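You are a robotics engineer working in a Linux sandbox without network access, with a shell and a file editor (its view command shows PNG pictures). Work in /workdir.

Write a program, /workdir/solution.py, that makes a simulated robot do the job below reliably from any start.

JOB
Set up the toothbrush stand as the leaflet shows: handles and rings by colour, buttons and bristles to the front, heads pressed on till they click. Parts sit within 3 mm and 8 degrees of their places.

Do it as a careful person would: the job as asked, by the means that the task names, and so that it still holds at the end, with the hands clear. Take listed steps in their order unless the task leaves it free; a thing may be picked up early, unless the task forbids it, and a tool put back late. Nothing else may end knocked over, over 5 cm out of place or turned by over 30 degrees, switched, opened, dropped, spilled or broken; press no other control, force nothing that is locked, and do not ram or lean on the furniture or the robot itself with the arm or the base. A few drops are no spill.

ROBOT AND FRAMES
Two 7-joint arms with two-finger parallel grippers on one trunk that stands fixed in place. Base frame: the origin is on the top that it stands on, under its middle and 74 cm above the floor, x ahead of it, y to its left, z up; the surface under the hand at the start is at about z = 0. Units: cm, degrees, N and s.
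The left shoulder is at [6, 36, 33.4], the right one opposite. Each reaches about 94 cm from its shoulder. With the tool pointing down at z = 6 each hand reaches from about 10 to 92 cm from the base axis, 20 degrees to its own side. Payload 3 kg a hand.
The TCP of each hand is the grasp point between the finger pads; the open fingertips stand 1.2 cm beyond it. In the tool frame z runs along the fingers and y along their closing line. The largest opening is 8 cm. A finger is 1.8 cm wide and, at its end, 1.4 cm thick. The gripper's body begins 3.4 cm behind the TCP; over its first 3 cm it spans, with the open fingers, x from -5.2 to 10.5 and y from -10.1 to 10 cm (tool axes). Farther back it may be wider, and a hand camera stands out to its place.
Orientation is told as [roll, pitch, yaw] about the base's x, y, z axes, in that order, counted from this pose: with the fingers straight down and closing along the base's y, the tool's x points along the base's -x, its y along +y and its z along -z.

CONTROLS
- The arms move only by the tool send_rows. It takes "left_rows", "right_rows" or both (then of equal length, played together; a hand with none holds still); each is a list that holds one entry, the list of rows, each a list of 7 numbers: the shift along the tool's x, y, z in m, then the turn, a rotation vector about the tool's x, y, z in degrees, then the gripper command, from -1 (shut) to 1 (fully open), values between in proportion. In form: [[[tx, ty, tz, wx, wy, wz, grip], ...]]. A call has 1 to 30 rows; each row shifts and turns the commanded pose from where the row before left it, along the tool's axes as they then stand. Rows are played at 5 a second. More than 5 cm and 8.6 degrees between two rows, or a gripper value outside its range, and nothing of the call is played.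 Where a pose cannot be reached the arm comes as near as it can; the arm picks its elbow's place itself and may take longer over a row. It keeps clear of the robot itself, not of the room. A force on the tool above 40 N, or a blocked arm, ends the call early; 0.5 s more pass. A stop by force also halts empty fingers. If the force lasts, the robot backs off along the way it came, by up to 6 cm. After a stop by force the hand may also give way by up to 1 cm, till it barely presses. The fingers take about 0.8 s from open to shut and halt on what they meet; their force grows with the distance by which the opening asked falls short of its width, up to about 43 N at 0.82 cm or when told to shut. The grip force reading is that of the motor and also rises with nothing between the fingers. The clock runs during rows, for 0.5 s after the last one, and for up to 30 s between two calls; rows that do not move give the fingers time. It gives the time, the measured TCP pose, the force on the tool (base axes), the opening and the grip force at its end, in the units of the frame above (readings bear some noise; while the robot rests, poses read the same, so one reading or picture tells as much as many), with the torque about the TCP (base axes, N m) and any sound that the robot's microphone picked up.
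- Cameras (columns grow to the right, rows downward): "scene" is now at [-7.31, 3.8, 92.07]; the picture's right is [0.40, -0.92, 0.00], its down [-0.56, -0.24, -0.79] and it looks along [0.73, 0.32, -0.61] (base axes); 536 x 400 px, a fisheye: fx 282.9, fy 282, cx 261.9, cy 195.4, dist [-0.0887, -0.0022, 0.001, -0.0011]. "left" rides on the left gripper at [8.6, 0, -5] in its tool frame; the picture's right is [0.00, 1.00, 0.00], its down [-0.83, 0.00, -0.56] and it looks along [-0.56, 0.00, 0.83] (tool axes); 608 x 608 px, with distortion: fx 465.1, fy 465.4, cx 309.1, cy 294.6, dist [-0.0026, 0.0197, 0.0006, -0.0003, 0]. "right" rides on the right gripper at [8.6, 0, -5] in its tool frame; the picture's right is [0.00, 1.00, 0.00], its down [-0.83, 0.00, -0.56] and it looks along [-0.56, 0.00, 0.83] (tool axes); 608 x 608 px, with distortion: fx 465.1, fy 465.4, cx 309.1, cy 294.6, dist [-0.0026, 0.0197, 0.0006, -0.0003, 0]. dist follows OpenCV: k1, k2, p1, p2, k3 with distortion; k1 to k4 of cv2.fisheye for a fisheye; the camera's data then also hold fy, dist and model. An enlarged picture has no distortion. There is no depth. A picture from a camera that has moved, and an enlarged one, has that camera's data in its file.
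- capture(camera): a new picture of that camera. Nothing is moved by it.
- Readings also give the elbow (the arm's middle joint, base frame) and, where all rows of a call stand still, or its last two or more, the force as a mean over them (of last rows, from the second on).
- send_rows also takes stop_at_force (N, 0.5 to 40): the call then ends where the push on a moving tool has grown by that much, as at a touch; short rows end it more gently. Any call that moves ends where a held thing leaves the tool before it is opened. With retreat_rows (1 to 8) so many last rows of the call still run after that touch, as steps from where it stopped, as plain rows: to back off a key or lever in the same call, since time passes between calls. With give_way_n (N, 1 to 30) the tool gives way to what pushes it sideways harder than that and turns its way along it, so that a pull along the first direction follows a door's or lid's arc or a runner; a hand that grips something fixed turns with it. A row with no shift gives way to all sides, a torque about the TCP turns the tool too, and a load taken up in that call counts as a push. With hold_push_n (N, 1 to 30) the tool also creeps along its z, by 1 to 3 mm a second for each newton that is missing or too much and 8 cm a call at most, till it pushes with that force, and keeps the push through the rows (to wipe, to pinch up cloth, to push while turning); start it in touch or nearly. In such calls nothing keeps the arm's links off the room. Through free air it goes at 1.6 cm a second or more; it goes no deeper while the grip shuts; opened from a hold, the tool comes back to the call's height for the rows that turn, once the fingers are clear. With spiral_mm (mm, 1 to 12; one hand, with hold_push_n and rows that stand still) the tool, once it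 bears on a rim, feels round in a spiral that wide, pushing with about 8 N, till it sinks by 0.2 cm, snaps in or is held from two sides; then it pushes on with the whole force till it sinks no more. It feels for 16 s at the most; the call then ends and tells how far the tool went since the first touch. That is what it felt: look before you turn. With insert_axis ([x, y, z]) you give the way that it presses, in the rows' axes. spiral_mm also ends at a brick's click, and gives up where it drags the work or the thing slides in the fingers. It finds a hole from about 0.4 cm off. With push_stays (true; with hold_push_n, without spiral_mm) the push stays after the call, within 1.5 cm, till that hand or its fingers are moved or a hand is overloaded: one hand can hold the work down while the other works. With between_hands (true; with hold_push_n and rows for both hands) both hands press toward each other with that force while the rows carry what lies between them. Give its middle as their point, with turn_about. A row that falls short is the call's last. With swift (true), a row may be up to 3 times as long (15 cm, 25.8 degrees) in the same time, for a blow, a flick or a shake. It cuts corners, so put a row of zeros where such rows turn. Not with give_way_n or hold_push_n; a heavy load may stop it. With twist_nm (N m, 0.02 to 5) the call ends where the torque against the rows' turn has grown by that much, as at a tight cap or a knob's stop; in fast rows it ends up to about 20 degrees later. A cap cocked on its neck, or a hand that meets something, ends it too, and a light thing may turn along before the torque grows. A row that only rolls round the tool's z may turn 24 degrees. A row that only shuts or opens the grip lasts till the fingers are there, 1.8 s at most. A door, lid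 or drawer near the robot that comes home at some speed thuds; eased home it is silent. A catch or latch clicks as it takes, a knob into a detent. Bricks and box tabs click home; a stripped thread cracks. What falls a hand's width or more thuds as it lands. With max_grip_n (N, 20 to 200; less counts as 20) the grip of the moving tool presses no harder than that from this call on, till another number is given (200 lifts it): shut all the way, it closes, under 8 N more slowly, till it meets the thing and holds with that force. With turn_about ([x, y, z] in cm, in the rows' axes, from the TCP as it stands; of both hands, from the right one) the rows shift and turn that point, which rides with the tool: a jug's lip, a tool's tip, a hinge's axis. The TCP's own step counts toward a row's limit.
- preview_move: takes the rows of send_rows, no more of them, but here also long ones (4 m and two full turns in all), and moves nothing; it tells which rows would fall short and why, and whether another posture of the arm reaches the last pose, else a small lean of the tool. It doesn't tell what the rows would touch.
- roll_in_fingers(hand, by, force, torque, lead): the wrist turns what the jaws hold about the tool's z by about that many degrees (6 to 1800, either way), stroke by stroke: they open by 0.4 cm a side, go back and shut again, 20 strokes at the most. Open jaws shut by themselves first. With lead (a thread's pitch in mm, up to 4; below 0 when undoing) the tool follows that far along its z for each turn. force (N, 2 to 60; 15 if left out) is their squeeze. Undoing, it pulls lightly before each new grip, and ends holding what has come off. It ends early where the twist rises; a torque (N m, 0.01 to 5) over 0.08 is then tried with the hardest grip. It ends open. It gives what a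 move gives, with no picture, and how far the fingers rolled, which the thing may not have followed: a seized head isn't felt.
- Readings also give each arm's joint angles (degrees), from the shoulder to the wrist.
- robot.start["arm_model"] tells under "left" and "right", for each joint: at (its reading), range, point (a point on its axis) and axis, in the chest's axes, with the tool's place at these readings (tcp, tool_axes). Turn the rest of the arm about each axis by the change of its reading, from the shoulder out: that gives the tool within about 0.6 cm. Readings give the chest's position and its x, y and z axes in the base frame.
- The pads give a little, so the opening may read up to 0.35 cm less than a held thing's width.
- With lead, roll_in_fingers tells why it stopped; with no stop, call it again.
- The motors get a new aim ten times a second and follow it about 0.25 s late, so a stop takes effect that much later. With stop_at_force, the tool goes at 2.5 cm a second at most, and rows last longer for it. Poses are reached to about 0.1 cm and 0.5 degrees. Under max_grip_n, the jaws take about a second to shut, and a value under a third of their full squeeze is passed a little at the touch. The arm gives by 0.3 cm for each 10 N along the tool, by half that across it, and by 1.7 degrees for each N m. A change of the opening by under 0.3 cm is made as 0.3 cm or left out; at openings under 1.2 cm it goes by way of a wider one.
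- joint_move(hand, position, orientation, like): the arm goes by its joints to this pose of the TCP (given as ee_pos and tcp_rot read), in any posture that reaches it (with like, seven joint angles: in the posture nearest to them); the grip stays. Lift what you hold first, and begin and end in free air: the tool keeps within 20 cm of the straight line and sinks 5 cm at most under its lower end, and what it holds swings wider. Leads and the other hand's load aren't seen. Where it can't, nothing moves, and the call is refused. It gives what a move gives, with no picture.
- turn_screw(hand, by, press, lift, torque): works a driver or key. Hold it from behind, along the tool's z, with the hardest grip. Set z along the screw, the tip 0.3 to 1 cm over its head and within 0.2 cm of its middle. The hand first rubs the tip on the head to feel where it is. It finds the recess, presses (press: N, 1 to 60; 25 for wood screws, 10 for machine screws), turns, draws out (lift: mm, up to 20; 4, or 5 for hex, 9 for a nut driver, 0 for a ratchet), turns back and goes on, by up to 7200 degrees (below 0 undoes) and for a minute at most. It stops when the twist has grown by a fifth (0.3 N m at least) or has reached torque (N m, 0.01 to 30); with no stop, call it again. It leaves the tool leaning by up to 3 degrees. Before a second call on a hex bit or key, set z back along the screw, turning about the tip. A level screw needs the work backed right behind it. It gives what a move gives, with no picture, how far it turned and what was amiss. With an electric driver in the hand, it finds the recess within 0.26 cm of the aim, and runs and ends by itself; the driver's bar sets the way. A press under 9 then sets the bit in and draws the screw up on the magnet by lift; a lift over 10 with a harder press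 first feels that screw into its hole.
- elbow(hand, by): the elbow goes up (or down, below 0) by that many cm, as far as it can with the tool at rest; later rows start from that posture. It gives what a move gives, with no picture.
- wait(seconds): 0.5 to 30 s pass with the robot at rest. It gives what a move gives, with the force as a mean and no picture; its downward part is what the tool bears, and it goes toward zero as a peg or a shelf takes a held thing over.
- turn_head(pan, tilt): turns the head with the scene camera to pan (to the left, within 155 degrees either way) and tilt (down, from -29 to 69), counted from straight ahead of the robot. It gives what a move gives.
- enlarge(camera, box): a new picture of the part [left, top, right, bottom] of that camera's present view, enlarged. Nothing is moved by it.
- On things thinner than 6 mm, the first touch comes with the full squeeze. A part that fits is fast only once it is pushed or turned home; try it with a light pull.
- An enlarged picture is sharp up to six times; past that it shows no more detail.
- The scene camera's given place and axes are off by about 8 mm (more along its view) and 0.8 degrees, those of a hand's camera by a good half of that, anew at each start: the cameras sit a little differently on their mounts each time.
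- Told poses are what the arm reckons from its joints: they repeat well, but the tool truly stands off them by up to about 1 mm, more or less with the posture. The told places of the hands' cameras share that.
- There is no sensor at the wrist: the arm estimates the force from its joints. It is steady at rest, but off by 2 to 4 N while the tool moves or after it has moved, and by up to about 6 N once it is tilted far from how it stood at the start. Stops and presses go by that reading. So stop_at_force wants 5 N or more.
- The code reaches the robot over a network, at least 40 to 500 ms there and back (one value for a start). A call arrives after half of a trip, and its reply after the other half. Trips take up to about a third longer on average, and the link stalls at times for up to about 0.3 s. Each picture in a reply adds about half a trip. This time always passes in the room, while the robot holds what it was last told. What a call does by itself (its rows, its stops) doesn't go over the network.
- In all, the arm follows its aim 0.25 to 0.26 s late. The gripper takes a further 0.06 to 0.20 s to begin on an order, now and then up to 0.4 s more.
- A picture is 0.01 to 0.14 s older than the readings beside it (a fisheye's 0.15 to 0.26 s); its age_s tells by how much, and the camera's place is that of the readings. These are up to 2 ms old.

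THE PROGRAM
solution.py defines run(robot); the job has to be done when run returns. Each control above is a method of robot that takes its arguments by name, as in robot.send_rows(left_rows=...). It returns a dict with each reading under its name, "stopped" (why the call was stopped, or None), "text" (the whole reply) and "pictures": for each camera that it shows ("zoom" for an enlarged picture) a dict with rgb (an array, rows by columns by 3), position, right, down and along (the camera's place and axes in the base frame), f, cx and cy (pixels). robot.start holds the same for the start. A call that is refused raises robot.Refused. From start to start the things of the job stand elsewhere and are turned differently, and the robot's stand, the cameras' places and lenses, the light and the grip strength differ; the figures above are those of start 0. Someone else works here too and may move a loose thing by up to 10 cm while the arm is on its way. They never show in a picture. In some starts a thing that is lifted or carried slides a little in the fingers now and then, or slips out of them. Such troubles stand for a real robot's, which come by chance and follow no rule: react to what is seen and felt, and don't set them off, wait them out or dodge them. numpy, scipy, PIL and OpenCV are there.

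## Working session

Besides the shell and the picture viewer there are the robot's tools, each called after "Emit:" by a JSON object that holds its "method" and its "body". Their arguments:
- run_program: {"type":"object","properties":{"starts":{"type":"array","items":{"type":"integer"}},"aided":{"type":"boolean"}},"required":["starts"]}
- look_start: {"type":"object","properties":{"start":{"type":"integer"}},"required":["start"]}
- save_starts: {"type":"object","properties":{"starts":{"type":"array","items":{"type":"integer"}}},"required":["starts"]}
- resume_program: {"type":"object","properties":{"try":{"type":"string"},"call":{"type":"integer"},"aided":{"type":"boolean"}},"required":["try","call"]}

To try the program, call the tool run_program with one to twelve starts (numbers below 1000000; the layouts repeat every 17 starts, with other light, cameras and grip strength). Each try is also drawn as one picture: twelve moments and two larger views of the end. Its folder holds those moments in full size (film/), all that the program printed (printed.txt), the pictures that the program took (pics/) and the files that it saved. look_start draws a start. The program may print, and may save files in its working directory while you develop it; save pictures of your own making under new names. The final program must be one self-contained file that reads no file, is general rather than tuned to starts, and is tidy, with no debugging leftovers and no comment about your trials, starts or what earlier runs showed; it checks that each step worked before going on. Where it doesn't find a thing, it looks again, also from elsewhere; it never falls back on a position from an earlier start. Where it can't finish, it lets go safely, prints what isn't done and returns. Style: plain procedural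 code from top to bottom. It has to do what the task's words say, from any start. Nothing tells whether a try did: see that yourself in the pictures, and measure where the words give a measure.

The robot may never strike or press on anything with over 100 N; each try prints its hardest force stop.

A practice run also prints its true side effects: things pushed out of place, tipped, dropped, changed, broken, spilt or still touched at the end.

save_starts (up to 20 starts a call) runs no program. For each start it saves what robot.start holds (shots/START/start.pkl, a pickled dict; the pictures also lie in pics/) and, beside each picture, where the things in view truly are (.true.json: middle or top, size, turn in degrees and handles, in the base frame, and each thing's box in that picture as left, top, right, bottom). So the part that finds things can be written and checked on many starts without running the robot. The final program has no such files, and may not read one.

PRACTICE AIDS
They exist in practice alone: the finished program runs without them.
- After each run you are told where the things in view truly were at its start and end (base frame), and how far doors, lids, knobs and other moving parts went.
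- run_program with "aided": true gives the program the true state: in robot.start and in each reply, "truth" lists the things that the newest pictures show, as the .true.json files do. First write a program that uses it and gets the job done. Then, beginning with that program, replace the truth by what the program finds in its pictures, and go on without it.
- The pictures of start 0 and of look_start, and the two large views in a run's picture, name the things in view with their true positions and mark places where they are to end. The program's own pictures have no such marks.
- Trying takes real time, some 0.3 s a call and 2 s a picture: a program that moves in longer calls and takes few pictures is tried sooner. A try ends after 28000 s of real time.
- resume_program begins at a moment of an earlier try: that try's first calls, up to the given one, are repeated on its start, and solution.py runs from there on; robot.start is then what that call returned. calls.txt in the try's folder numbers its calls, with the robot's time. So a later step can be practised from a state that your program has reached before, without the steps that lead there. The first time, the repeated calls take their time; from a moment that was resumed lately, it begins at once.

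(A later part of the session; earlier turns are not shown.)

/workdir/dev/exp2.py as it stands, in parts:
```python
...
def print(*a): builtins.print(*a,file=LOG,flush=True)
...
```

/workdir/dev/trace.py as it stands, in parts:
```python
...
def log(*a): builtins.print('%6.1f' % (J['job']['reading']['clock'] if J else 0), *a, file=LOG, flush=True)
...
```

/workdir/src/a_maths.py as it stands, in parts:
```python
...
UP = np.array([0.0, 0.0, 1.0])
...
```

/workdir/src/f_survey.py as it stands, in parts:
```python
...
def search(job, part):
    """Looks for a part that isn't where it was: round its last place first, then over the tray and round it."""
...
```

Emit:
{"method": "run_program", "body": {"starts": [200,201,202,203,204,205,206,207,208,209,211,214], "aided": true}}

```text
start 200: the program ran to its end; ended at 897 s after 537 calls; force stops 0; side effects: none; picture: runs/018_start200/film.png
truly, at the start (base frame, cm): toothbrush handle middle [41.6, -25.5, 8.4], turned 90.0 degrees; marker ring middle [60.1, -18.0, 1.3], turned 90.0 degrees; travel cover middle [52.6, 23.0, 5.9], turned 90.0 degrees; toothbrush handle middle [41.6, -18.5, 8.4], turned 90.0 degrees; marker ring middle [60.1, -31.0, 1.3], turned 90.0 degrees; travel cover middle [52.6, 29.8, 5.9], turned 90.0 degrees; toothbrush handle middle [41.6, -32.5, 8.4], turned 90.0 degrees; marker ring middle [60.1, -24.5, 1.3], turned 90.0 degrees; travel cover middle [52.6, 36.6, 5.9], turned 90.0 degrees; rinsing cup middle [41.6, 24.0, 5.2], turned 90.0 degrees; rinsing cup middle [41.6, 35.0, 5.2], turned 90.0 degrees; toothpaste pump middle [61.6, 35.0, 7.7], turned 90.0 degrees; sand timer middle [60.6, 17.0, 5.2], turned 90.0 degrees; dental pick pot middle [60.6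, 8.0, 4.1], turned 90.0 degrees; floss case middle [60.6, -3.0, 3.2], turned 90.0 degrees; brush head middle [51.7, -31.0, 4.4], turned 90.0 degrees
truly, at the end (base frame, cm): toothbrush handle middle [48.7, -9.0, 9.8], turned 91.0 degrees; marker ring middle [48.7, -9.0, 15.1], turned 90.0 degrees; travel cover middle [48.7, 3.0, 18.5], turned 60.0 degrees; toothbrush handle middle [48.6, -3.0, 9.8], turned 89.0 degrees; marker ring middle [48.6, -3.0, 15.1], turned 90.0 degrees; travel cover middle [52.6, 29.8, 5.9], turned 90.0 degrees; toothbrush handle middle [48.7, 3.0, 9.8], turned 90.0 degrees; marker ring middle [48.6, 3.0, 15.1], turned 90.0 degrees; travel cover middle [48.7, -9.0, 18.5], turned 60.0 degrees; rinsing cup middle [42.5, -8.5, 6.6], turned 120.0 degrees; rinsing cup middle [42.5, -1.0, 6.6], turned 45.0 degrees; toothpaste pump middle [42.4, 6.2, 9.1], turned 90.0 degrees; sand timer middle [48.7, 8.5, 6.6], turned 150.0 degrees; dental pick pot middle [48.7, 13.5, 5.5], turned 90.0 degrees; floss case middle [42.5, 12.7, 4.6], turned 90.0 degrees; brush head middle [62.1, -9.8, 4.4], turned -159.0 degrees
Not done: green head, green cover

start 201: the program ran to its end; ended at 1018 s after 587 calls; force stops 1, the hardest at 40 N; side effects: none; picture: runs/018_start201/film.png
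truly, at the start (base frame, cm): toothbrush handle middle [18.5, -12.1, 8.4], turned 45.0 degrees; travel cover middle [60.5, 14.4, 5.9], turned 45.0 degrees; toothbrush handle middle [23.4, -7.1, 8.4], turned 45.0 degrees; travel cover middle [65.3, 19.2, 5.9], turned 45.0 degrees; toothbrush handle middle [13.5, -17.0, 8.4], turned 45.0 degrees; travel cover middle [70.2, 24.0, 5.9], turned 45.0 degrees; rinsing cup middle [53.5, 22.9, 5.2], turned 45.0 degrees; rinsing cup middle [61.2, 30.7, 5.2], turned 45.0 degrees; toothpaste pump middle [75.4, 16.5, 7.7], turned 45.0 degrees; sand timer middle [61.9, 4.5, 5.2], turned 45.0 degrees; dental pick pot middle [55.6, -1.9, 4.1], turned 45.0 degrees; floss case middle [47.8, -9.6, 3.2], turned 45.0 degrees; toothbrush stand middle [41.1, 4.2, 2.8], turned 45.0 degrees; toothbrush board middle [45.0, 0.3, 1.3], turned 45.0 degrees; teal t-shirt middle [77.2, 41.1, 3.2], its own corners (two of the hem, then the upper outer ends) [[82.5, 47.0, 0.1], [78.0, 41.3, 0.1], [66.8, 44.6, 0.1], [86.6, 39.5, 0.1]], the middle of its top edge [69.7, 36.8, 0.5], 21% lying open; toothbrush leaflet middle [28.8, 31.4, 13.3], turned 53.0 degrees
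truly, at the end (base frame, cm): toothbrush handle middle [35.2, -5.5, 9.8], turned 43.0 degrees; marker ring middle [35.1, -5.5, 15.1], turned 45.0 degrees; travel cover middle [43.6, 3.0, 18.5], turned 59.0 degrees; toothbrush handle middle [39.4, -1.2, 9.8], turned 45.0 degrees; marker ring middle [39.4, -1.2, 15.1], turned 45.0 degrees; travel cover middle [39.3, -1.2, 18.5], turned 60.0 degrees; toothbrush handle middle [43.6, 3.0, 9.8], turned 44.0 degrees; marker ring middle [43.6, 3.0, 15.1], turned 57.0 degrees; travel cover middle [35.2, -5.5, 18.5], turned 15.0 degrees; rinsing cup middle [31.1, -0.8, 6.6], turned 70.0 degrees; rinsing cup middle [36.4, 4.7, 6.6], turned 45.0 degrees; toothpaste pump middle [41.6, 9.7, 9.1], turned 42.0 degrees; sand timer middle [47.4, 6.9, 6.6], turned 90.0 degrees; dental pick pot middle [51.0, 10.5, 5.5], turned 43.0 degrees; floss case middle [46.2, 14.2, 4.6], turned 45.0 degrees; brush head middle [35.2, -5.5, 19.0], turned 45.0 degrees
The stand is set up.

start 202: the program ran to its end; ended at 945 s after 640 calls; force stops 0; side effects: none; picture: runs/018_start202/film.png
truly, at the start (base frame, cm): toothbrush handle middle [18.5, -12.1, 8.4], turned 45.0 degrees; travel cover middle [60.5, 14.4, 5.9], turned 45.0 degrees; toothbrush handle middle [23.4, -7.1, 8.4], turned 45.0 degrees; travel cover middle [65.3, 19.2, 5.9], turned 45.0 degrees; toothbrush handle middle [13.5, -17.0, 8.4], turned 45.0 degrees; travel cover middle [70.2, 24.0, 5.9], turned 45.0 degrees; rinsing cup middle [53.5, 22.9, 5.2], turned 45.0 degrees; rinsing cup middle [61.2, 30.7, 5.2], turned 45.0 degrees; toothpaste pump middle [75.4, 16.5, 7.7], turned 45.0 degrees; sand timer middle [61.9, 4.5, 5.2],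 turned 45.0 degrees; dental pick pot middle [55.6, -1.9, 4.1], turned 45.0 degrees; floss case middle [47.8, -9.6, 3.2], turned 45.0 degrees; brush head middle [21.7, -23.1, 4.4], turned 45.0 degrees; toothbrush stand middle [41.1, 4.2, 2.8], turned 45.0 degrees; toothbrush board middle [45.0, 0.3, 1.3], turned 45.0 degrees; toothbrush leaflet middle [29.5, 30.5, 13.3], turned 48.0 degrees
truly, at the end (base frame, cm): toothbrush handle middle [35.1, -5.5, 9.8], turned 44.0 degrees; marker ring middle [35.1, -5.5, 15.1], turned 45.0 degrees; travel cover middle [39.4, -1.2, 18.5], turned 60.0 degrees; toothbrush handle middle [39.4, -1.2, 9.8], turned 44.0 degrees; marker ring middle [39.4, -1.2, 15.1], turned 44.0 degrees; travel cover middle [43.6, 3.0, 18.5], turned 59.0 degrees; toothbrush handle middle [43.7, 3.0, 9.8], turned 43.0 degrees; marker ring middle [43.7, 3.0, 15.1], turned 83.0 degrees; travel cover middle [35.2, -5.5, 18.5], turned 0.0 degrees; rinsing cup middle [31.2, -0.7, 6.6], turned -115.0 degrees; rinsing cup middle [36.4, 4.6, 6.6], turned 135.0 degrees; toothpaste pump middle [41.5, 9.7, 9.1], turned 45.0 degrees; sand timer middle [47.4, 6.8, 6.6], turned 74.0 degrees; dental pick pot middle [51.1, 10.5, 5.5], turned 45.0 degrees; floss case middle [46.2, 14.3, 4.6], turned 45.0 degrees; brush head middle [35.2, -5.6, 19.0], turned 44.0 degrees
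The stand is set up.

start 203: the program ran to its end; ended at 848 s after 579 calls; force stops 0; side effects: none; picture: runs/018_start203/film.png
truly, at the start (base frame, cm): toothbrush handle middle [18.5, -12.1, 8.4], turned 45.0 degrees; travel cover middle [60.5, 14.4, 5.9], turned 45.0 degrees; toothbrush handle middle [23.4, -7.1, 8.4], turned 45.0 degrees; travel cover middle [65.3, 19.2, 5.9], turned 45.0 degrees; toothbrush handle middle [13.5, -17.0, 8.4], turned 45.0 degrees; travel cover middle [70.2, 24.0, 5.9], turned 45.0 degrees; rinsing cup middle [53.5, 22.9, 5.2], turned 45.0 degrees; rinsing cup middle [61.2, 30.7, 5.2], turned 45.0 degrees; toothpaste pump middle [75.4, 16.5, 7.7], turned 45.0 degrees; sand timer middle [61.9, 4.5, 5.2], turned 45.0 degrees; dental pick pot middle [55.6, -1.9, 4.1], turned 45.0 degrees; floss case middle [47.8, -9.6, 3.2], turned 45.0 degrees; toothbrush stand middle [41.1, 4.2, 2.8], turned 45.0 degrees; toothbrush board middle [45.0, 0.3, 1.3], turned 45.0 degrees; toothbrush leaflet middle [28.9, 32.7, 13.3], turned 51.0 degrees; teal t-shirt middle [77.2, 41.1, 3.2], its own corners (two of the hem, then the upper outer ends) [[82.5, 47.0, 0.1], [78.0, 41.3, 0.1], [66.8, 44.6, 0.1], [86.6, 39.5, 0.1]], the middle of its top edge [69.7, 36.8, 0.5], 21% lying open
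truly, at the end (base frame, cm): toothbrush handle middle [35.2, -5.4, 9.8], turned 45.0 degrees; marker ring middle [35.2, -5.4, 15.1], turned 49.0 degrees; travel cover middle [60.5, 14.4, 5.9], turned 45.0 degrees; toothbrush handle middle [39.4, -1.2, 9.8], turned 44.0 degrees; marker ring middle [27.6, -29.1, 1.3], turned 45.0 degrees; travel cover middle [65.3, 19.2, 5.9], turned 45.0 degrees; toothbrush handle middle [43.6, 3.1, 9.8], turned 44.0 degrees; marker ring middle [32.2, -24.5, 1.3], turned 45.0 degrees; travel cover middle [35.3, -5.4, 18.5], turned 105.0 degrees; rinsing cup middle [31.1, -0.7, 6.6], turned 136.0 degrees; rinsing cup middle [36.4, 4.6, 6.6], turned 134.0 degrees; toothpaste pump middle [41.5, 9.7, 9.1], turned 45.0 degrees; sand timer middle [47.4, 6.8, 6.6], turned -120.0 degrees; dental pick pot middle [51.0, 10.4, 5.5], turned 45.0 degrees; floss case middle [46.2, 14.3, 4.6], turned 45.0 degrees; brush head middle [35.3, -5.5, 19.0], turned 48.0 degrees
Not done: green ring, blue ring, green head, blue head, green cover, blue cover

start 204: the program ran to its end; ended at 941 s after 523 calls; force stops 0; side effects: none; picture: runs/018_start204/film.png
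truly, at the start (base frame, cm): toothbrush handle middle [41.6, -25.5, 8.4], turned 90.0 degrees; marker ring middle [60.1, -18.0, 1.3], turned 90.0 degrees; travel cover middle [52.6, 23.0, 5.9], turned 90.0 degrees; toothbrush handle middle [41.6, -18.5, 8.4], turned 90.0 degrees; marker ring middle [60.1, -31.0, 1.3], turned 90.0 degrees; travel cover middle [52.6, 29.8, 5.9], turned 90.0 degrees; toothbrush handle middle [41.6, -32.5, 8.4], turned 90.0 degrees; marker ring middle [60.1, -24.5, 1.3], turned 90.0 degrees; travel cover middle [52.6, 36.6, 5.9], turned 90.0 degrees; rinsing cup middle [41.6, 24.0, 5.2], turned 90.0 degrees; rinsing cup middle [41.6, 35.0, 5.2], turned 90.0 degrees; toothpaste pump middle [61.6, 35.0, 7.7], turned 90.0 degrees; sand timer middle [60.6, 17.0, 5.2], turned 90.0 degrees; dental pick pot middle [60.6, 8.0, 4.1], turned 90.0 degrees; floss case middle [60.6, -3.0, 3.2], turned 90.0 degrees; brush head middle [51.7, -31.0, 4.4], turned 90.0 degrees
truly, at the end (base frame, cm): toothbrush handle middle [47.9, -20.8, 2.3], turned -23.0 degrees; marker ring middle [60.1, -18.0, 1.3], turned 90.0 degrees; travel cover middle [48.7, 2.9, 18.5], turned 135.0 degrees; toothbrush handle middle [48.8, -3.0, 9.8], turned 91.0 degrees; marker ring middle [48.8, -3.0, 15.1], turned 90.0 degrees; travel cover middle [48.8, -3.0, 18.5], turned 60.0 degrees; toothbrush handle middle [48.8, 3.0, 9.8], turned 90.0 degrees; marker ring middle [48.7, 3.0, 15.1], turned 90.0 degrees; travel cover middle [52.6, 36.6, 5.9], turned 90.0 degrees; rinsing cup middle [42.6, -8.4, 6.6], turned 152.0 degrees; rinsing cup middle [42.5, -1.0, 6.6], turned 45.0 degrees; toothpaste pump middle [42.5, 6.1, 9.1], turned 90.0 degrees; sand timer middle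 [48.7, 8.4, 6.6], turned -30.0 degrees; dental pick pot middle [48.8, 13.5, 5.5], turned 90.0 degrees; floss case middle [42.4, 12.8, 4.6], turned 90.0 degrees; brush head middle [48.9, -3.0, 19.0], turned 89.0 degrees
Not done: red handle, red ring, red head, red cover

start 205: the program ran to its end; ended at 830 s after 548 calls; force stops 0; side effects: none; picture: runs/018_start205/film.png
truly, at the start (base frame, cm): toothbrush handle middle [41.6, -25.5, 8.4], turned 90.0 degrees; marker ring middle [60.1, -18.0, 1.3], turned 90.0 degrees; travel cover middle [52.6, 23.0, 5.9], turned 90.0 degrees; toothbrush handle middle [41.6, -18.5, 8.4], turned 90.0 degrees; marker ring middle [60.1, -31.0, 1.3], turned 90.0 degrees; travel cover middle [52.6, 29.8, 5.9], turned 90.0 degrees; toothbrush handle middle [41.6, -32.5, 8.4], turned 90.0 degrees; marker ring middle [60.1, -24.5, 1.3], turned 90.0 degrees; travel cover middle [52.6, 36.6, 5.9], turned 90.0 degrees; rinsing cup middle [41.6, 24.0, 5.2], turned 90.0 degrees; rinsing cup middle [41.6, 35.0, 5.2], turned 90.0 degrees; toothpaste pump middle [61.6, 35.0, 7.7], turned 90.0 degrees; sand timer middle [60.6, 17.0, 5.2], turned 90.0 degrees; dental pick pot middle [60.6, 8.0, 4.1], turned 90.0 degrees; floss case middle [60.6, -3.0, 3.2], turned 90.0 degrees; brush head middle [51.7, -31.0, 4.4], turned 90.0 degrees
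truly, at the end (base frame, cm): toothbrush handle middle [48.7, -9.0, 9.8], turned 91.0 degrees; marker ring middle [48.7, -9.0, 15.1], turned 90.0 degrees; travel cover middle [48.7, 2.9, 18.5], turned 135.0 degrees; toothbrush handle middle [48.7, -2.9, 9.8], turned 89.0 degrees; marker ring middle [48.7, -2.9, 15.1], turned 88.0 degrees; travel cover middle [48.7, -3.0, 18.5], turned 60.0 degrees; toothbrush handle middle [48.7, 3.0, 9.8], turned 91.0 degrees; marker ring middle [48.8, 3.0, 15.1], turned 89.0 degrees; travel cover middle [52.6, 36.6, 5.9], turned 90.0 degrees; rinsing cup middle [42.5, -8.4, 6.6], turned 120.0 degrees; rinsing cup middle [42.5, -1.0, 6.6], turned 45.0 degrees; toothpaste pump middle [42.5, 6.2, 9.1], turned 91.0 degrees; sand timer middle [48.7, 8.4, 6.6], turned 149.0 degrees; dental pick pot middle [48.7, 13.4, 5.5], turned 90.0 degrees; floss case middle [42.5, 12.8, 4.6], turned 90.0 degrees; brush head middle [52.9, -17.2, 1.6], turned 17.0 degrees
Not done: red head, red cover

start 206: the program ran to its end; ended at 1021 s after 632 calls; force stops 0; side effects: none; picture: runs/018_start206/film.png
truly, at the start (base frame, cm): toothbrush handle middle [41.6, -25.5, 8.4], turned 90.0 degrees; marker ring middle [60.1, -18.0, 1.3], turned 90.0 degrees; travel cover middle [52.6, 23.0, 5.9], turned 90.0 degrees; toothbrush handle middle [41.6, -18.5, 8.4], turned 90.0 degrees; marker ring middle [60.1, -31.0, 1.3], turned 90.0 degrees; travel cover middle [52.6, 29.8, 5.9], turned 90.0 degrees; toothbrush handle middle [41.6, -32.5, 8.4], turned 90.0 degrees; marker ring middle [60.1, -24.5, 1.3], turned 90.0 degrees; travel cover middle [52.6, 36.6, 5.9], turned 90.0 degrees; rinsing cup middle [41.6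, 24.0, 5.2], turned 90.0 degrees; rinsing cup middle [41.6, 35.0, 5.2], turned 90.0 degrees; toothpaste pump middle [61.6, 35.0, 7.7], turned 90.0 degrees; sand timer middle [60.6, 17.0, 5.2], turned 90.0 degrees; dental pick pot middle [60.6, 8.0, 4.1], turned 90.0 degrees; floss case middle [60.6, -3.0, 3.2], turned 90.0 degrees; brush head middle [51.7, -31.0, 4.4], turned 90.0 degrees
truly, at the end (base frame, cm): toothbrush handle middle [48.7, -9.0, 9.8], turned 94.0 degrees; marker ring middle [48.7, -9.0, 15.1], turned 89.0 degrees; travel cover middle [48.7, 3.0, 18.5], turned 134.0 degrees; toothbrush handle middle [48.8, -3.0, 9.8], turned 89.0 degrees; marker ring middle [48.7, -3.0, 15.1], turned 113.0 degrees; travel cover middle [48.7, -3.0, 18.5], turned 15.0 degrees; toothbrush handle middle [48.7, 3.0, 9.8], turned 93.0 degrees; marker ring middle [48.7, 3.0, 15.1], turned 88.0 degrees; travel cover middle [48.8, -9.0, 18.5], turned 60.0 degrees; rinsing cup middle [42.5, -8.5, 6.6], turned 120.0 degrees; rinsing cup middle [42.6, -0.9, 6.6], turned 45.0 degrees; toothpaste pump middle [42.4, 6.2, 9.1], turned 89.0 degrees; sand timer middle [48.7, 8.3, 6.6], turned 150.0 degrees; dental pick pot middle [48.7, 13.5, 5.5], turned 90.0 degrees; floss case middle [42.5, 12.8, 4.6], turned 90.0 degrees; brush head middle [48.9, -3.0, 19.0], turned 89.0 degrees
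The stand is set up.

start 207: the program ran to its end; ended at 834 s after 464 calls; force stops 0; side effects: none; picture: runs/018_start207/film.png
truly, at the start (base frame, cm): toothbrush handle middle [41.6, -25.5, 8.4], turned 90.0 degrees; marker ring middle [60.1, -18.0, 1.3], turned 90.0 degrees; travel cover middle [52.6, 23.0, 5.9], turned 90.0 degrees; toothbrush handle middle [41.6, -18.5, 8.4], turned 90.0 degrees; marker ring middle [60.1, -31.0, 1.3], turned 90.0 degrees; travel cover middle [52.6, 29.8, 5.9], turned 90.0 degrees; toothbrush handle middle [41.6, -32.5, 8.4], turned 90.0 degrees; marker ring middle [60.1, -24.5, 1.3], turned 90.0 degrees; travel cover middle [52.6, 36.6, 5.9], turned 90.0 degrees; rinsing cup middle [41.6, 24.0, 5.2], turned 90.0 degrees; rinsing cup middle [41.6, 35.0, 5.2], turned 90.0 degrees; toothpaste pump middle [61.6, 35.0, 7.7], turned 90.0 degrees; sand timer middle [60.6, 17.0, 5.2], turned 90.0 degrees; dental pick pot middle [60.6, 8.0, 4.1], turned 90.0 degrees; floss case middle [60.6, -3.0, 3.2], turned 90.0 degrees; brush head middle [51.7, -31.0, 4.4], turned 90.0 degrees
truly, at the end (base frame, cm): toothbrush handle middle [48.8, -8.9, 9.8], turned 95.0 degrees; marker ring middle [48.7, -8.9, 15.1], turned 90.0 degrees; travel cover middle [56.5, 3.9, 3.1], turned 60.0 degrees; toothbrush handle middle [33.3, -14.2, 1.8], turned -84.0 degrees; marker ring middle [60.1, -31.0, 1.3], turned 90.0 degrees; travel cover middle [52.6, 29.8, 5.9], turned 90.0 degrees; toothbrush handle middle [48.7, 3.1, 9.8], turned 90.0 degrees; marker ring middle [48.7, 3.0, 15.1], turned 90.0 degrees; travel cover middle [48.8, -8.9, 18.5], turned 60.0 degrees; rinsing cup middle [42.5, -8.4, 6.6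], turned 120.0 degrees; rinsing cup middle [42.6, -1.0, 6.6], turned 45.0 degrees; toothpaste pump middle [42.4, 6.2, 9.1], turned 90.0 degrees; sand timer middle [48.7, 8.5, 6.6], turned 150.0 degrees; dental pick pot middle [48.6, 13.6, 5.5], turned 90.0 degrees; floss case middle [42.5, 12.9, 4.6], turned 90.0 degrees; brush head middle [48.9, -8.9, 19.0], turned 90.0 degrees
Not done: green handle, green ring, green head, green cover, blue cover

start 208: the program ran to its end; ended at 1052 s after 610 calls; force stops 0; side effects: none; picture: runs/018_start208/film.png
truly, at the start (base frame, cm): toothbrush handle middle [41.6, -25.5, 8.4], turned 90.0 degrees; marker ring middle [60.1, -18.0, 1.3], turned 90.0 degrees; travel cover middle [52.6, 23.0, 5.9], turned 90.0 degrees; toothbrush handle middle [41.6, -18.5, 8.4], turned 90.0 degrees; marker ring middle [60.1, -31.0, 1.3], turned 90.0 degrees; travel cover middle [52.6, 29.8, 5.9], turned 90.0 degrees; toothbrush handle middle [41.6, -32.5, 8.4], turned 90.0 degrees; marker ring middle [60.1, -24.5, 1.3], turned 90.0 degrees; travel cover middle [52.6, 36.6, 5.9], turned 90.0 degrees; rinsing cup middle [41.6, 24.0, 5.2], turned 90.0 degrees; rinsing cup middle [41.6, 35.0, 5.2], turned 90.0 degrees; toothpaste pump middle [61.6, 35.0, 7.7], turned 90.0 degrees; sand timer middle [60.6, 17.0, 5.2], turned 90.0 degrees; dental pick pot middle [60.6, 8.0, 4.1], turned 90.0 degrees; floss case middle [60.6, -3.0, 3.2], turned 90.0 degrees; brush head middle [51.7, -31.0, 4.4], turned 90.0 degrees
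truly, at the end (base frame, cm): toothbrush handle middle [48.7, -9.0, 9.8], turned 91.0 degrees; marker ring middle [48.7, -9.0, 15.1], turned 89.0 degrees; travel cover middle [48.8, 3.0, 18.5], turned 90.0 degrees; toothbrush handle middle [48.7, -3.0, 9.8], turned 90.0 degrees; marker ring middle [48.7, -3.0, 15.1], turned 90.0 degrees; travel cover middle [57.5, 30.8, 2.7], turned 122.0 degrees; toothbrush handle middle [48.8, 3.0, 9.8], turned 91.0 degrees; marker ring middle [48.8, 3.0, 15.1], turned 90.0 degrees; travel cover middle [48.7, -9.0, 18.5], turned 60.0 degrees; rinsing cup middle [42.4, -8.5, 6.6], turned 120.0 degrees; rinsing cup middle [42.4, -1.0, 6.6], turned 37.0 degrees; toothpaste pump middle [42.4, 6.2, 9.1], turned 90.0 degrees; sand timer middle [48.7, 8.4, 6.6], turned -30.0 degrees; dental pick pot middle [48.7, 13.5, 5.5], turned 90.0 degrees; floss case middle [42.4, 12.8, 4.6], turned 90.0 degrees; brush head middle [48.8, -3.0, 19.0], turned 89.0 degrees
Not done: green cover

start 209: the program ran to its end; ended at 977 s after 597 calls; force stops 0; side effects: none; picture: runs/018_start209/film.png
truly, at the start (base frame, cm): toothbrush handle middle [41.6, -25.5, 8.4], turned 90.0 degrees; marker ring middle [60.1, -18.0, 1.3], turned 90.0 degrees; travel cover middle [52.6, 23.0, 5.9], turned 90.0 degrees; toothbrush handle middle [41.6, -18.5, 8.4], turned 90.0 degrees; marker ring middle [60.1, -31.0, 1.3], turned 90.0 degrees; travel cover middle [52.6, 29.8, 5.9], turned 90.0 degrees; toothbrush handle middle [41.6, -32.5, 8.4], turned 90.0 degrees; marker ring middle [60.1, -24.5, 1.3], turned 90.0 degrees; travel cover middle [52.6, 36.6, 5.9], turned 90.0 degrees; rinsing cup middle [41.6, 24.0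, 5.2], turned 90.0 degrees; rinsing cup middle [41.6, 35.0, 5.2], turned 90.0 degrees; toothpaste pump middle [61.6, 35.0, 7.7], turned 90.0 degrees; sand timer middle [60.6, 17.0, 5.2], turned 90.0 degrees; dental pick pot middle [60.6, 8.0, 4.1], turned 90.0 degrees; floss case middle [60.6, -3.0, 3.2], turned 90.0 degrees; brush head middle [51.7, -31.0, 4.4], turned 90.0 degrees
truly, at the end (base frame, cm): toothbrush handle middle [48.7, -9.0, 9.8], turned 91.0 degrees; marker ring middle [48.7, -9.0, 15.1], turned 90.0 degrees; travel cover middle [48.6, 3.1, 18.5], turned 134.0 degrees; toothbrush handle middle [48.7, -3.0, 9.8], turned 90.0 degrees; marker ring middle [48.7, -3.0, 15.1], turned 90.0 degrees; travel cover middle [48.6, -2.9, 18.5], turned 15.0 degrees; toothbrush handle middle [48.7, 3.0, 9.8], turned 89.0 degrees; marker ring middle [48.7, 3.0, 15.1], turned 90.0 degrees; travel cover middle [48.8, -9.0, 18.5], turned 30.0 degrees; rinsing cup middle [42.5, -8.5, 6.6], turned 120.0 degrees; rinsing cup middle [42.5, -1.0, 6.6], turned 45.0 degrees; toothpaste pump middle [45.3, 20.2, 3.5], turned 9.0 degrees; sand timer middle [48.6, 8.5, 6.6], turned 150.0 degrees; dental pick pot middle [48.6, 13.5, 5.5], turned 84.0 degrees; floss case middle [42.5, 12.8, 4.6], turned 90.0 degrees; brush head middle [48.8, -3.0, 19.0], turned 88.0 degrees
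Not done: pump

start 211: the program ran to its end; ended at 860 s after 550 calls; force stops 0; side effects: none; picture: runs/018_start211/film.png
truly, at the start (base frame, cm): toothbrush handle middle [41.6, -35.5, 8.4], turned 90.0 degrees; marker ring middle [60.1, -28.0, 1.3], turned 90.0 degrees; travel cover middle [52.6, 13.0, 5.9], turned 90.0 degrees; toothbrush handle middle [41.6, -28.5, 8.4], turned 90.0 degrees; marker ring middle [60.1, -41.0, 1.3], turned 90.0 degrees; travel cover middle [52.6, 19.8, 5.9], turned 90.0 degrees; toothbrush handle middle [41.6, -42.5, 8.4], turned 90.0 degrees; marker ring middle [60.1, -34.5, 1.3], turned 90.0 degrees; travel cover middle [52.6, 26.6, 5.9], turned 90.0 degrees; rinsing cup middle [41.6, 14.0, 5.2], turned 90.0 degrees; rinsing cup middle [41.6, 25.0, 5.2], turned 90.0 degrees; toothpaste pump middle [61.6, 25.0, 7.7], turned 90.0 degrees; sand timer middle [60.6, 7.0, 5.2], turned 90.0 degrees; dental pick pot middle [60.6, -2.0, 4.1], turned 90.0 degrees; floss case middle [60.6, -13.0, 3.2], turned 90.0 degrees; brush head middle [51.7, -41.0, 4.4], turned 90.0 degrees
truly, at the end (base frame, cm): toothbrush handle middle [48.8, -19.0, 9.8], turned 91.0 degrees; marker ring middle [48.8, -19.0, 15.1], turned 90.0 degrees; travel cover middle [48.7, -13.1, 18.5], turned 75.0 degrees; toothbrush handle middle [48.7, -13.0, 9.8], turned 91.0 degrees; marker ring middle [48.7, -13.0, 15.1], turned 90.0 degrees; travel cover middle [52.6, 19.8, 5.9], turned 90.0 degrees; toothbrush handle middle [48.7, -7.0, 9.8], turned 91.0 degrees; marker ring middle [48.7, -7.0, 15.1], turned 90.0 degrees; travel cover middle [48.7, -19.0, 18.5], turned 59.0 degrees; rinsing cup middle [42.6, -18.5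, 6.6], turned 120.0 degrees; rinsing cup middle [42.6, -11.0, 6.6], turned 15.0 degrees; toothpaste pump middle [42.4, -3.8, 9.1], turned 90.0 degrees; sand timer middle [48.6, -1.6, 6.6], turned 150.0 degrees; dental pick pot middle [48.7, 3.5, 5.5], turned 90.0 degrees; floss case middle [42.5, 2.7, 4.6], turned 90.0 degrees; brush head middle [48.9, -19.0, 19.0], turned 90.0 degrees
Not done: blue head, blue cover

start 214: the program ran to its end; ended at 833 s after 527 calls; force stops 0; side effects: none; picture: runs/018_start214/film.png
truly, at the start (base frame, cm): toothbrush handle middle [41.6, -15.5, 8.4], turned 90.0 degrees; marker ring middle [60.1, -8.0, 1.3], turned 90.0 degrees; travel cover middle [52.6, 33.0, 5.9], turned 90.0 degrees; toothbrush handle middle [41.6, -8.5, 8.4], turned 90.0 degrees; marker ring middle [60.1, -21.0, 1.3], turned 90.0 degrees; travel cover middle [52.6, 39.8, 5.9], turned 90.0 degrees; toothbrush handle middle [41.6, -22.5, 8.4], turned 90.0 degrees; marker ring middle [60.1, -14.5, 1.3], turned 90.0 degrees; travel cover middle [52.6, 46.6, 5.9], turned 90.0 degrees; rinsing cup middle [41.6, 34.0, 5.2], turned 90.0 degrees; rinsing cup middle [41.6, 45.0, 5.2], turned 90.0 degrees; toothpaste pump middle [61.6, 45.0, 7.7], turned 90.0 degrees; sand timer middle [60.6, 27.0, 5.2], turned 90.0 degrees; dental pick pot middle [60.6, 18.0, 4.1], turned 90.0 degrees; floss case middle [60.6, 7.0, 3.2], turned 90.0 degrees; toothbrush board middle [51.6, 12.0, 1.3], turned 90.0 degrees
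truly, at the end (base frame, cm): toothbrush handle middle [48.7, 1.0, 9.8], turned 91.0 degrees; marker ring middle [48.7, 1.0, 15.1], turned 89.0 degrees; travel cover middle [52.6, 33.0, 5.9], turned 90.0 degrees; toothbrush handle middle [48.7, 6.9, 9.8], turned 91.0 degrees; marker ring middle [48.6, 6.9, 15.1], turned 90.0 degrees; travel cover middle [48.8, 1.0, 18.5], turned 60.0 degrees; toothbrush handle middle [48.7, 13.0, 9.8], turned 91.0 degrees; marker ring middle [52.5, 7.1, 2.7], turned 90.0 degrees; travel cover middle [52.6, 46.6, 5.9], turned 90.0 degrees; rinsing cup middle [42.6, 1.5, 6.6], turned 120.0 degrees; rinsing cup middle [42.6, 9.0, 6.6], turned 148.0 degrees; toothpaste pump middle [42.4, 16.2, 9.1], turned 90.0 degrees; sand timer middle [48.7, 18.5, 6.6], turned 150.0 degrees; dental pick pot middle [48.7, 23.4, 5.5], turned 90.0 degrees; floss case middle [42.5, 22.7, 4.6], turned 90.0 degrees; brush head middle [48.8, 1.0, 19.0], turned 88.0 degrees
Not done: blue ring, green head, blue head, green cover, blue cover
```

```bash
cd /workdir; cat > dev/dsum.py <<'E'
import sys,glob,re
for d in sorted(glob.glob('/workdir/runs/%s_*'%sys.argv[1])):
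    L=open(d+'/log.txt').read().split('\n');print('##',d.split('start')[1],L[-2][:8])
    cur=None;ev=[]
    def flush():
        if ev and any(e[0] in 'DLG' or e.startswith('set') for e in ev): print('  ',cur+':',' '.join(ev))
    for l in L:
        m=re.search(r' == (.*?) (AGAIN)?$',l)
        if m:
            if m.group(1)!=cur: flush();cur=m.group(1);ev=[]
            else: ev.append('|')
        elif 'DROP' in l: ev.append('DROP'+l.split(' at ')[1].split(' w')[0].replace(' ',''))
        elif 'SEARCH' in l: m=re.search(r'(\[.*\]) y\S+ l(\S+)',l);ev.append('S(%s)'%('l'+m.group(2) if m else 'None'))
        elif ' plan ' in l and ev: ev.append('noplan' if 'plan None' in l else ('t%s'%re.search(r"'tilt', (\d+)",l).group(1))+('->l'+re.search(r" l(\d+)\.",l).group(1) if 'spot' in l else ''))
        elif 'pick False' in l: ev.append('pickF')
        elif 'SET DOWN' in l: ev.append('setdown')
        elif 'LOSE' in l and cur not in l: ev.append('LOSE:'+l.split('LOSE ')[1].replace(' ','_'))
        elif 'GAVE UP' in l: ev.append('GAVEUP')
        elif 'check#' in l and ev: ev.append('ok' if 'True' in l else 'chkF')
        elif 'force' in l and 'above' in l or 'fell short' in l or 'blocked' in l: ev.append('!'+l[-50:].strip().replace(' ','_'))
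    flush()
E
python dev/dsum.py 018
```

```text
## 200  896.5 e
   blue handle: DROP[48.7,-17.0,24.5] | chkF S(l0.1) t0 ok
   red ring: DROP[48.6,-9.0,15.9] ok
   green head: DROP[52.0,-15.2,23.2] | chkF S(l89.3) t40->l0 setdown | t0 pickF | t0 !s_blocked_(forearm_on_something_outside);_the_com pickF | chkF S(l0.1) noplan GAVEUP
## 201 1018.1 e
   first cup: DROP[33.4,0.5,12.8] | chkF S(l0.1) t0 ok
   pump: DROP[41.5,9.6,14.5] ok
   pot: DROP[51.1,10.5,7.6] ok
   blue cover: DROP[43.5,3.1,32.8] | ok S(l0.4) t0 ok
## 202  944.8 e
   red head: DROP[35.2,-5.5,19.6] ok
   red cover: !-9,_-21,_120,_-3,_69,_-86]_[]_the_arm_fell_short t0 DROP[70.3,24.0,18.9] | chkF S(l0.1) t0 ok
   green cover: DROP[39.5,-1.2,29.1] | ok S(l0.1) t0 ok
   blue cover: DROP[56.7,10.4,18.8] | chkF S(l0.1) t0 ok
## 203  848.2 e
   second cup: DROP[59.9,27.4,11.2] | chkF S(l0.1) t0 ok
   timer: DROP[47.5,6.8,14.1] | ok S(l0.2) t15 ok
   blue handle: !66,_-92,_133,_-67,_55,_-17]_[]_the_arm_fell_short pickF | t15 DROP[27.1,-11.7,22.5] | chkF S(l0.2) t0 ok
   red ring: DROP[35.2,-5.5,17.6] | ok S(l0.1) t0 ok
   green ring: !blocked_(upper_arm_on_something_outside);_the_co pickF | noplan GAVEUP
   blue ring: GAVEUP
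## 204  940.7 e
   first cup: DROP[42.5,-8.7,13.0] | chkF S(l4.5) t0 pickF | t0 ok
   red handle: DROP[48.7,-8.9,24.5] | chkF S(l89.4) noplan GAVEUP
   blue handle: DROP[48.6,3.1,18.5] | chkF S(l0.1) t0 ok
   blue cover: DROP[49.0,3.1,32.1] | ok S(l0.1) t0 ok
## 205  829.8 e
   timer: DROP[48.7,8.4,11.6] ok
   green handle: DROP[41.5,-18.4,15.8] pickF | chkF S(l0.1) t0 ok
   red head: DROP[48.8,-9.0,23.3] | chkF S(l0.0) noplan GAVEUP
   blue head: DROP[48.8,3.2,23.2] setdown | t0 pickF | t0 !s_blocked_(forearm_on_something_outside);_the_com pickF | chkF S(l0.1) t0 ok
## 206 1020.9 e
   red handle: DROP[41.6,-25.4,15.6] pickF | chkF S(l0.2) t0 ok
   green ring: DROP[48.6,-2.9,17.0] | ok S(l0.1) t0 ok
   blue ring: DROP[48.5,3.0,18.6] | ok S(l0.0) t0 ok
   red head: DROP[51.6,-24.5,11.4] | chkF S(l0.0) t0 ok
## 207  834.1 e
   green handle: DROP[48.1,-4.7,28.9] | chkF S(l97.1) noplan GAVEUP
   blue cover: DROP[48.8,3.1,32.9] | chkF S(l0.1) t0 pickF | chkF S(l0.0) noplan GAVEUP
## 208 1052.1 e
   second cup: DROP[45.2,25.7,11.2] | chkF S(l0.1) t0 ok
   green head: DROP[48.8,-2.9,20.0] ok
   green cover: DROP[53.8,22.6,21.2] | chkF S(l84.7) t45->l0 pickF | chkF chkF chkF chkF S(l0.2) noplan GAVEUP
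   blue cover: DROP[49.2,3.0,32.0] | LOSE:green_cover_0.15 ok S(l0.1) t0 ok
## 209  976.5 e
   floss: DROP[42.5,12.8,9.7] | chkF chkF S(l10.6) t0 ok
   pump: DROP[45.4,8.4,19.9] | chkF S(l100.1) noplan GAVEUP
   pot: DROP[48.6,13.6,9.6] ok
   red cover: DROP[52.5,36.6,12.4] pickF | chkF S(l0.1) t0 ok
## 211  859.6 e
   second cup: DROP[41.5,25.0,11.2] pickF | chkF S(l0.1) t0 ok
   pot: DROP[60.6,-2.1,8.8] pickF | chkF S(l0.2) t0 ok
   red handle: DROP[44.7,-30.6,27.2] | chkF S(l0.1) t0 ok
   blue head: DROP[51.4,-16.5,27.6] | chkF S(l0.1) noplan GAVEUP
## 214  832.8 e
   second cup: DROP[46.2,25.0,12.7] | chkF S(l0.0) t0 ok
   timer: DROP[48.7,18.5,11.2] ok
   blue ring: DROP[50.0,11.2,20.6] | chkF S(l0.0) noplan GAVEUP
   green head: DROP[49.3,4.9,25.5] | chkF S(l2.1) noplan GAVEUP
```

```bash
cd /workdir; for s in 203 202 201; do echo "## $s"; grep -n -B4 -A3 -E "blocked|fell short|above 40|40 N" runs/018_start$s/log.txt | cut -c1-250; done; echo; grep -n -A32 "== green head" runs/018_start200/log.txt | cut -c1-230 | head -48
```

```text
## 203
94- 458.9   LOSE timer 0.65
95- 458.9   check#50 True [-0.07, -0.0, -0.02] yaw -0.0 lean 0.4 0.66 | T [-0.1, -0.0, -0.0] y-120.0 l0
96- 458.9 == red handle 
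97- 458.9   plan ('left', 'side', 30, 'tilt', 0, 'at', [0.0, 0.0, 11.85], ('turn', 0)) 2.3s
98: 468.1     mv l [18.46, -12.01, 19.64] err [6.11, 1.71, 0.2] F [1.5, 0.9, 0.1] w 4.71 [164, -52, -91, 131, -56, 65, -83] [] the arm fell short 
99- 469.9   pick False w 4.71
100- 469.9 == red handle AGAIN
101- 469.9   plan ('left', 'side', 30, 'tilt', 0, 'at', [0.0, 0.0, 11.85], ('turn', 0)) 2.3s
--
157- 529.4   not in reach left [13.46, -16.94, 12.73] y30.9 l154.9
158- 529.4   not in reach left [13.46, -16.94, 12.73] y-179.1 l179.9
159- 529.4   not in reach left [13.46, -16.94, 12.73] y75.9 l165.0
160- 529.4   plan ('left', 'side', 120, 'tilt', 25, 'at', [0.0, 0.0, 11.85], ('turn', 0)) 2.7s
161: 542.6     mv l [13.48, -16.95, 19.9] err [8.05, 2.72, 0.05] F [-0.7, -0.1, 0.7] w 4.71 [164, -66, -92, 133, -67, 55, -17] [] the arm fell short 
162- 544.5   pick False w 4.71
163- 544.5 == blue handle AGAIN
164- 544.5   not in reach left [13.46, -16.94, 12.73] y-14.1 l179.9
--
226- 720.7   LOSE red ring 0.60
227- 720.7   check#77 True [0.09, -0.06, 0.06] yaw 0.0 lean 0.2 0.65 | T [-0.0, 0.1, -0.0] y48.0 l0
228- 720.7 == green ring 
229- 728.4   plan ('left', 'side', 0, 'tilt', 0, 'at', [0.0, 0.0, 1.35], ('turn', 0)) 0.6s
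230: 738.0     mv l [27.68, -28.99, 5.49] err [24.35, 19.99, 4.61] F [0.8, -0.5, 0.2] w 4.0 [164, -92, -92, 100, -92, 89, -67] [] stopped in row 1 (left hand): the arm was blocked (upper arm on something outside); the co 
231- 739.8   pick False w 4.0
232- 739.8 == green ring AGAIN
233- 739.8   not in reach left [27.68, -28.99, 2.27] y-15.0 l180.0
--
271- 739.8   not in reach left [21.7, -22.98, 4.81] y14.2 l145.0
272- 739.8   not in reach left [21.7, -22.98, 4.81] y179.1 l179.9
273- 739.8   not in reach left [21.7, -22.98, 4.81] y89.1 l179.9
274- 739.8   not in reach left [21.7, -22.98, 4.81] y29.2 l155.0
275: 749.3     mv l [52.03, -9.0, 40.0] err [0.11, 0.17, -10.93] F [0.4, 0.8, -0.7] w 4.0 [164, -59, -93, 96, -60, 85, -74] [] the arm fell short 
276- 754.9     mv l [46.0, 68.0, 40.0] err [-0.5, -0.08, -0.12] F [2.2, 0.3, 0.1] w 4.0 [59, -62, -67, 114, -55, 97, -66] []  
277- 754.9   plan ('right', 'side', 75, 'tilt', 35, 'at', [0.0, 0.0, 3.9], ('turn', 0)) 2.4s
278- 764.3   look#78 [21.73, -22.99, 0.88] y-45.9 l0.1 0.53 | T [-0.1, -0.0, 0.1] y45.0 l0
## 202
229- 679.4   front 0.0 -> [43.6, 2.89, 15.28] y-44.0 l0.3
230- 679.4   check#85 True [0.04, -0.05, -0.07] yaw 1.0 lean 0.3 0.52
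231- 679.4 == red cover 
232- 685.6     mv r [42.93, 3.81, 40.0] err [-0.14, -0.26, -0.54] F [0.9, 2.5, -3.9] w 2.39 [23, -2, 15, 113, 26, 75, -105] []  
233: 691.8     mv r [46.0, -68.0, 40.0] err [-0.35, -0.21, -1.25] F [1.2, 1.7, -4.0] w 2.39 [-17, -9, -21, 120, -3, 69, -86] [] the arm fell short 
234- 693.7   plan ('left', 'side', 45, 'tilt', 0, 'at', [0.0, 0.0, 8.4], ('turn', -45)) 4.4s
235- 699.6     mv l [70.23, 24.02, 14.6] err [-0.27, -0.09, -0.31] F [2.4, 2.0, 0.0] w 4.88 [-6, 32, 19, 104, -14, 47, -160] []  
236- 701.5   look#86 [70.15, 24.04, 0.8] y-45.0 l0.4 0.65 | T [-0.1, -0.0, 0.1] y45.0 l0
## 201

173: 592.6 == green head 
174- 592.6   plan ('right', 'side', 0, 'tilt', 0, 'at', [0.0, 0.0, 3.9], ('turn', 0)) 2.2s
175- 596.9     mv r [48.82, -8.85, 24.59] err [-0.18, -0.13, -0.35] F [-0.6, 0.9, -0.6] w 3.28 [-10, -1, 42, 134, 1, 47, -149] []  
176- 598.0     mv r [48.82, -8.85, 25.46] err [-0.18, -0.16, -0.33] F [-0.1, -1.5, -1.3] w 3.28 [-10, -2, 42, 133, 2, 48, -150] []  
177- 600.2     mv r [51.64, -31.05, 10.86] err [-0.39, -0.19, -0.28] F [-0.3, 0.4, 0.5] w 3.28 [-21, 11, 25, 146, -11, 25, -166] []  
178- 601.2     mv r [51.64, -31.05, 10.0] err [-0.4, -0.18, -0.28] F [0.1, 0.9, -0.7] w 3.28 [-20, 13, 24, 146, -13, 24, -164] []  
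179- 602.2   look#74 [51.53, -31.02, 0.77] y0.0 l0.2 0.60 | T [0.0, 0.0, 0.2] y90.0 l0
180- 602.2   front 0.0 -> [51.53, -31.03, 0.77] y1.5 l0.2
181- 606.7     mv r [51.52, -31.02, 4.67] err [-0.0, -0.0, 0.01] F [0.3, 1.1, -0.6] w 3.28 [-15, 22, 18, 143, -23, 17, -158] ['stop_at_force']  
182- 606.7   pre#75 [0.02, 0.01, 0.01] 0.65
183- 610.5   pick True w 1.1
184- 617.5   DROP green head at [52.0, -15.2, 23.2] w 0.0
185- 617.5   LOSE green head 0.65
186: 620.9 == green head AGAIN
187- 635.2   recheck #78 3 views
188- 635.2   check#78 False [0.0, 0.0, 0.0] yaw -0.0 lean 0.2 0.00
189- 635.2   fallen? green head 90 [53.2, -20.38, 1.6] y58.3 l89.3 0.63 37s  | T [0.0, -0.0, 0.2] y67.0 l87
190- 635.2   fallen? green head 60 [53.19, -20.38, 1.43] y-48.3 l86.1 0.60 27s  | T [0.1, -0.0, 0.2] y67.0 l87
191- 635.2   fallen? green head 25 [53.44, -21.13, 3.51] y160.4 l47.7 0.24 28s 
192- 635.2   SEARCH green head [53.2, -20.38, 1.6] y58.3 l89.3 94s
193- 635.2   plan ('right', 'side', 174, 'tilt', 40, 'at', [-0.79, 0.08, 3.91], ('spot', '[62.05, -10.04, 0.85] y90.4 l0.0')) 2.0s
194- 671.2   look#79 [53.14, -20.41, 1.63] y31.5 l86.2 0.70 | T [0.1, 0.0, -0.0] y67.0 l87
195- 674.8     mv r [56.65, -21.99, 2.68] err [0.0, 0.0, -0.01] F [0.2, 0.5, -0.5] w 3.28 [-22, 54, 34, 97, -3, 76, 36] ['stop_at_force']  
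196- 674.8   pre#80 [-0.04, -0.03, -0.03] 0.71
197- 678.6   pick True w 0.99
198- 678.6   SET DOWN green head
199- 687.4   held#81 [0.06, -0.02, 0.04] [-0.3, 0.1, 0.0] 0.33 w 0.99  | T [0.1, 0.1, 0.2] y-159.0 l1
200- 691.3     mv r [61.97, -10.81, 4.03] err [0.05, -0.02, 0.68] F [0.4, 0.2, -1.0] w 0.99 [-40, 65, 55, 119, -33, 15, -62] ['stop_at_force'] stopped in row 15 (right hand): the force on the tool changed by as much as was asked; 
201: 694.6 == green head AGAIN
202- 703.6   plan ('left', 'side', 0, 'tilt', 0, 'at', [0.0, 0.0, 3.9], ('turn', 0)) 2.1s
203- 712.7     mv l [62.05, -10.04, 20.78] err [-0.4, -0.06, -0.38] F [0.8, 1.0, 1.7] w 3.31 [48, 39, -11, 81, 7, 61, -54] []  
204- 714.1     mv l [62.05, -10.04, 10.03] err [-0.49, -0.03, -0.35] F [-0.9, 1.4, 0.6] w 3.31 [47, 48, -9, 83, 8, 50, -54] []  
205- 715.2   look#82 [62.13, -9.92, 0.93] y90.4 l0.1 0.49 | T [-0.0, -0.0, 0.0] y-159.0 l0
206- 715.2   front 21.0 -> [62.13, -9.93, 0.94] y111.1 l0.1
207- 715.2   pick False w 3.31
208: 715.2 == green head AGAIN
209- 726.4   plan ('right', 'side', 0, 'tilt', 0, 'at', [0.0, 0.0, 3.9], ('turn', 0)) 2.3s
210- 733.2     J7 [-17.9, 34.4, 46.8, 109.9, -32.3, 50.1, 114.8]
211- 734.4     J7 [-5.4, 36.1, 31.7, 110.3, -27.6, 41.5, 111.9]
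212- 735.4     J7 [-5.7, 35.8, 31.9, 110.7, -27.7, 41.5, 111.4]
213- 735.4   look#83 [62.07, -9.93, 0.74] y111.1 l0.1 0.56 | T [0.1, 0.0, 0.2] y-159.0 l0
214- 735.4   front 0.0 -> [62.07, -9.93, 0.74] y111.1 l0.1
215- 736.9     J7 [-5.4, 35.7, 31.6, 111.2, -28.2, 40.6, 111.9]
216- 739.1     mv r [62.06, -9.93, 4.64] err [-0.01, 0.1, 2.13] F [-0.6, 0.9, -0.2] w 3.31 [2, 38, 23, 111, -24, 36, 110] ['stop_at_force'] stopped in row 9 (right hand): the arm was blocked (forearm on something outside); the com
217- 739.1     J7 [2.0, 37.6, 23.4, 110.6, -24.2, 36.4, 109.5]
218- 741.0   LOSE green head 0.56
219- 741.0   pick False w 3.31
220: 741.0 == green head AGAIN
```

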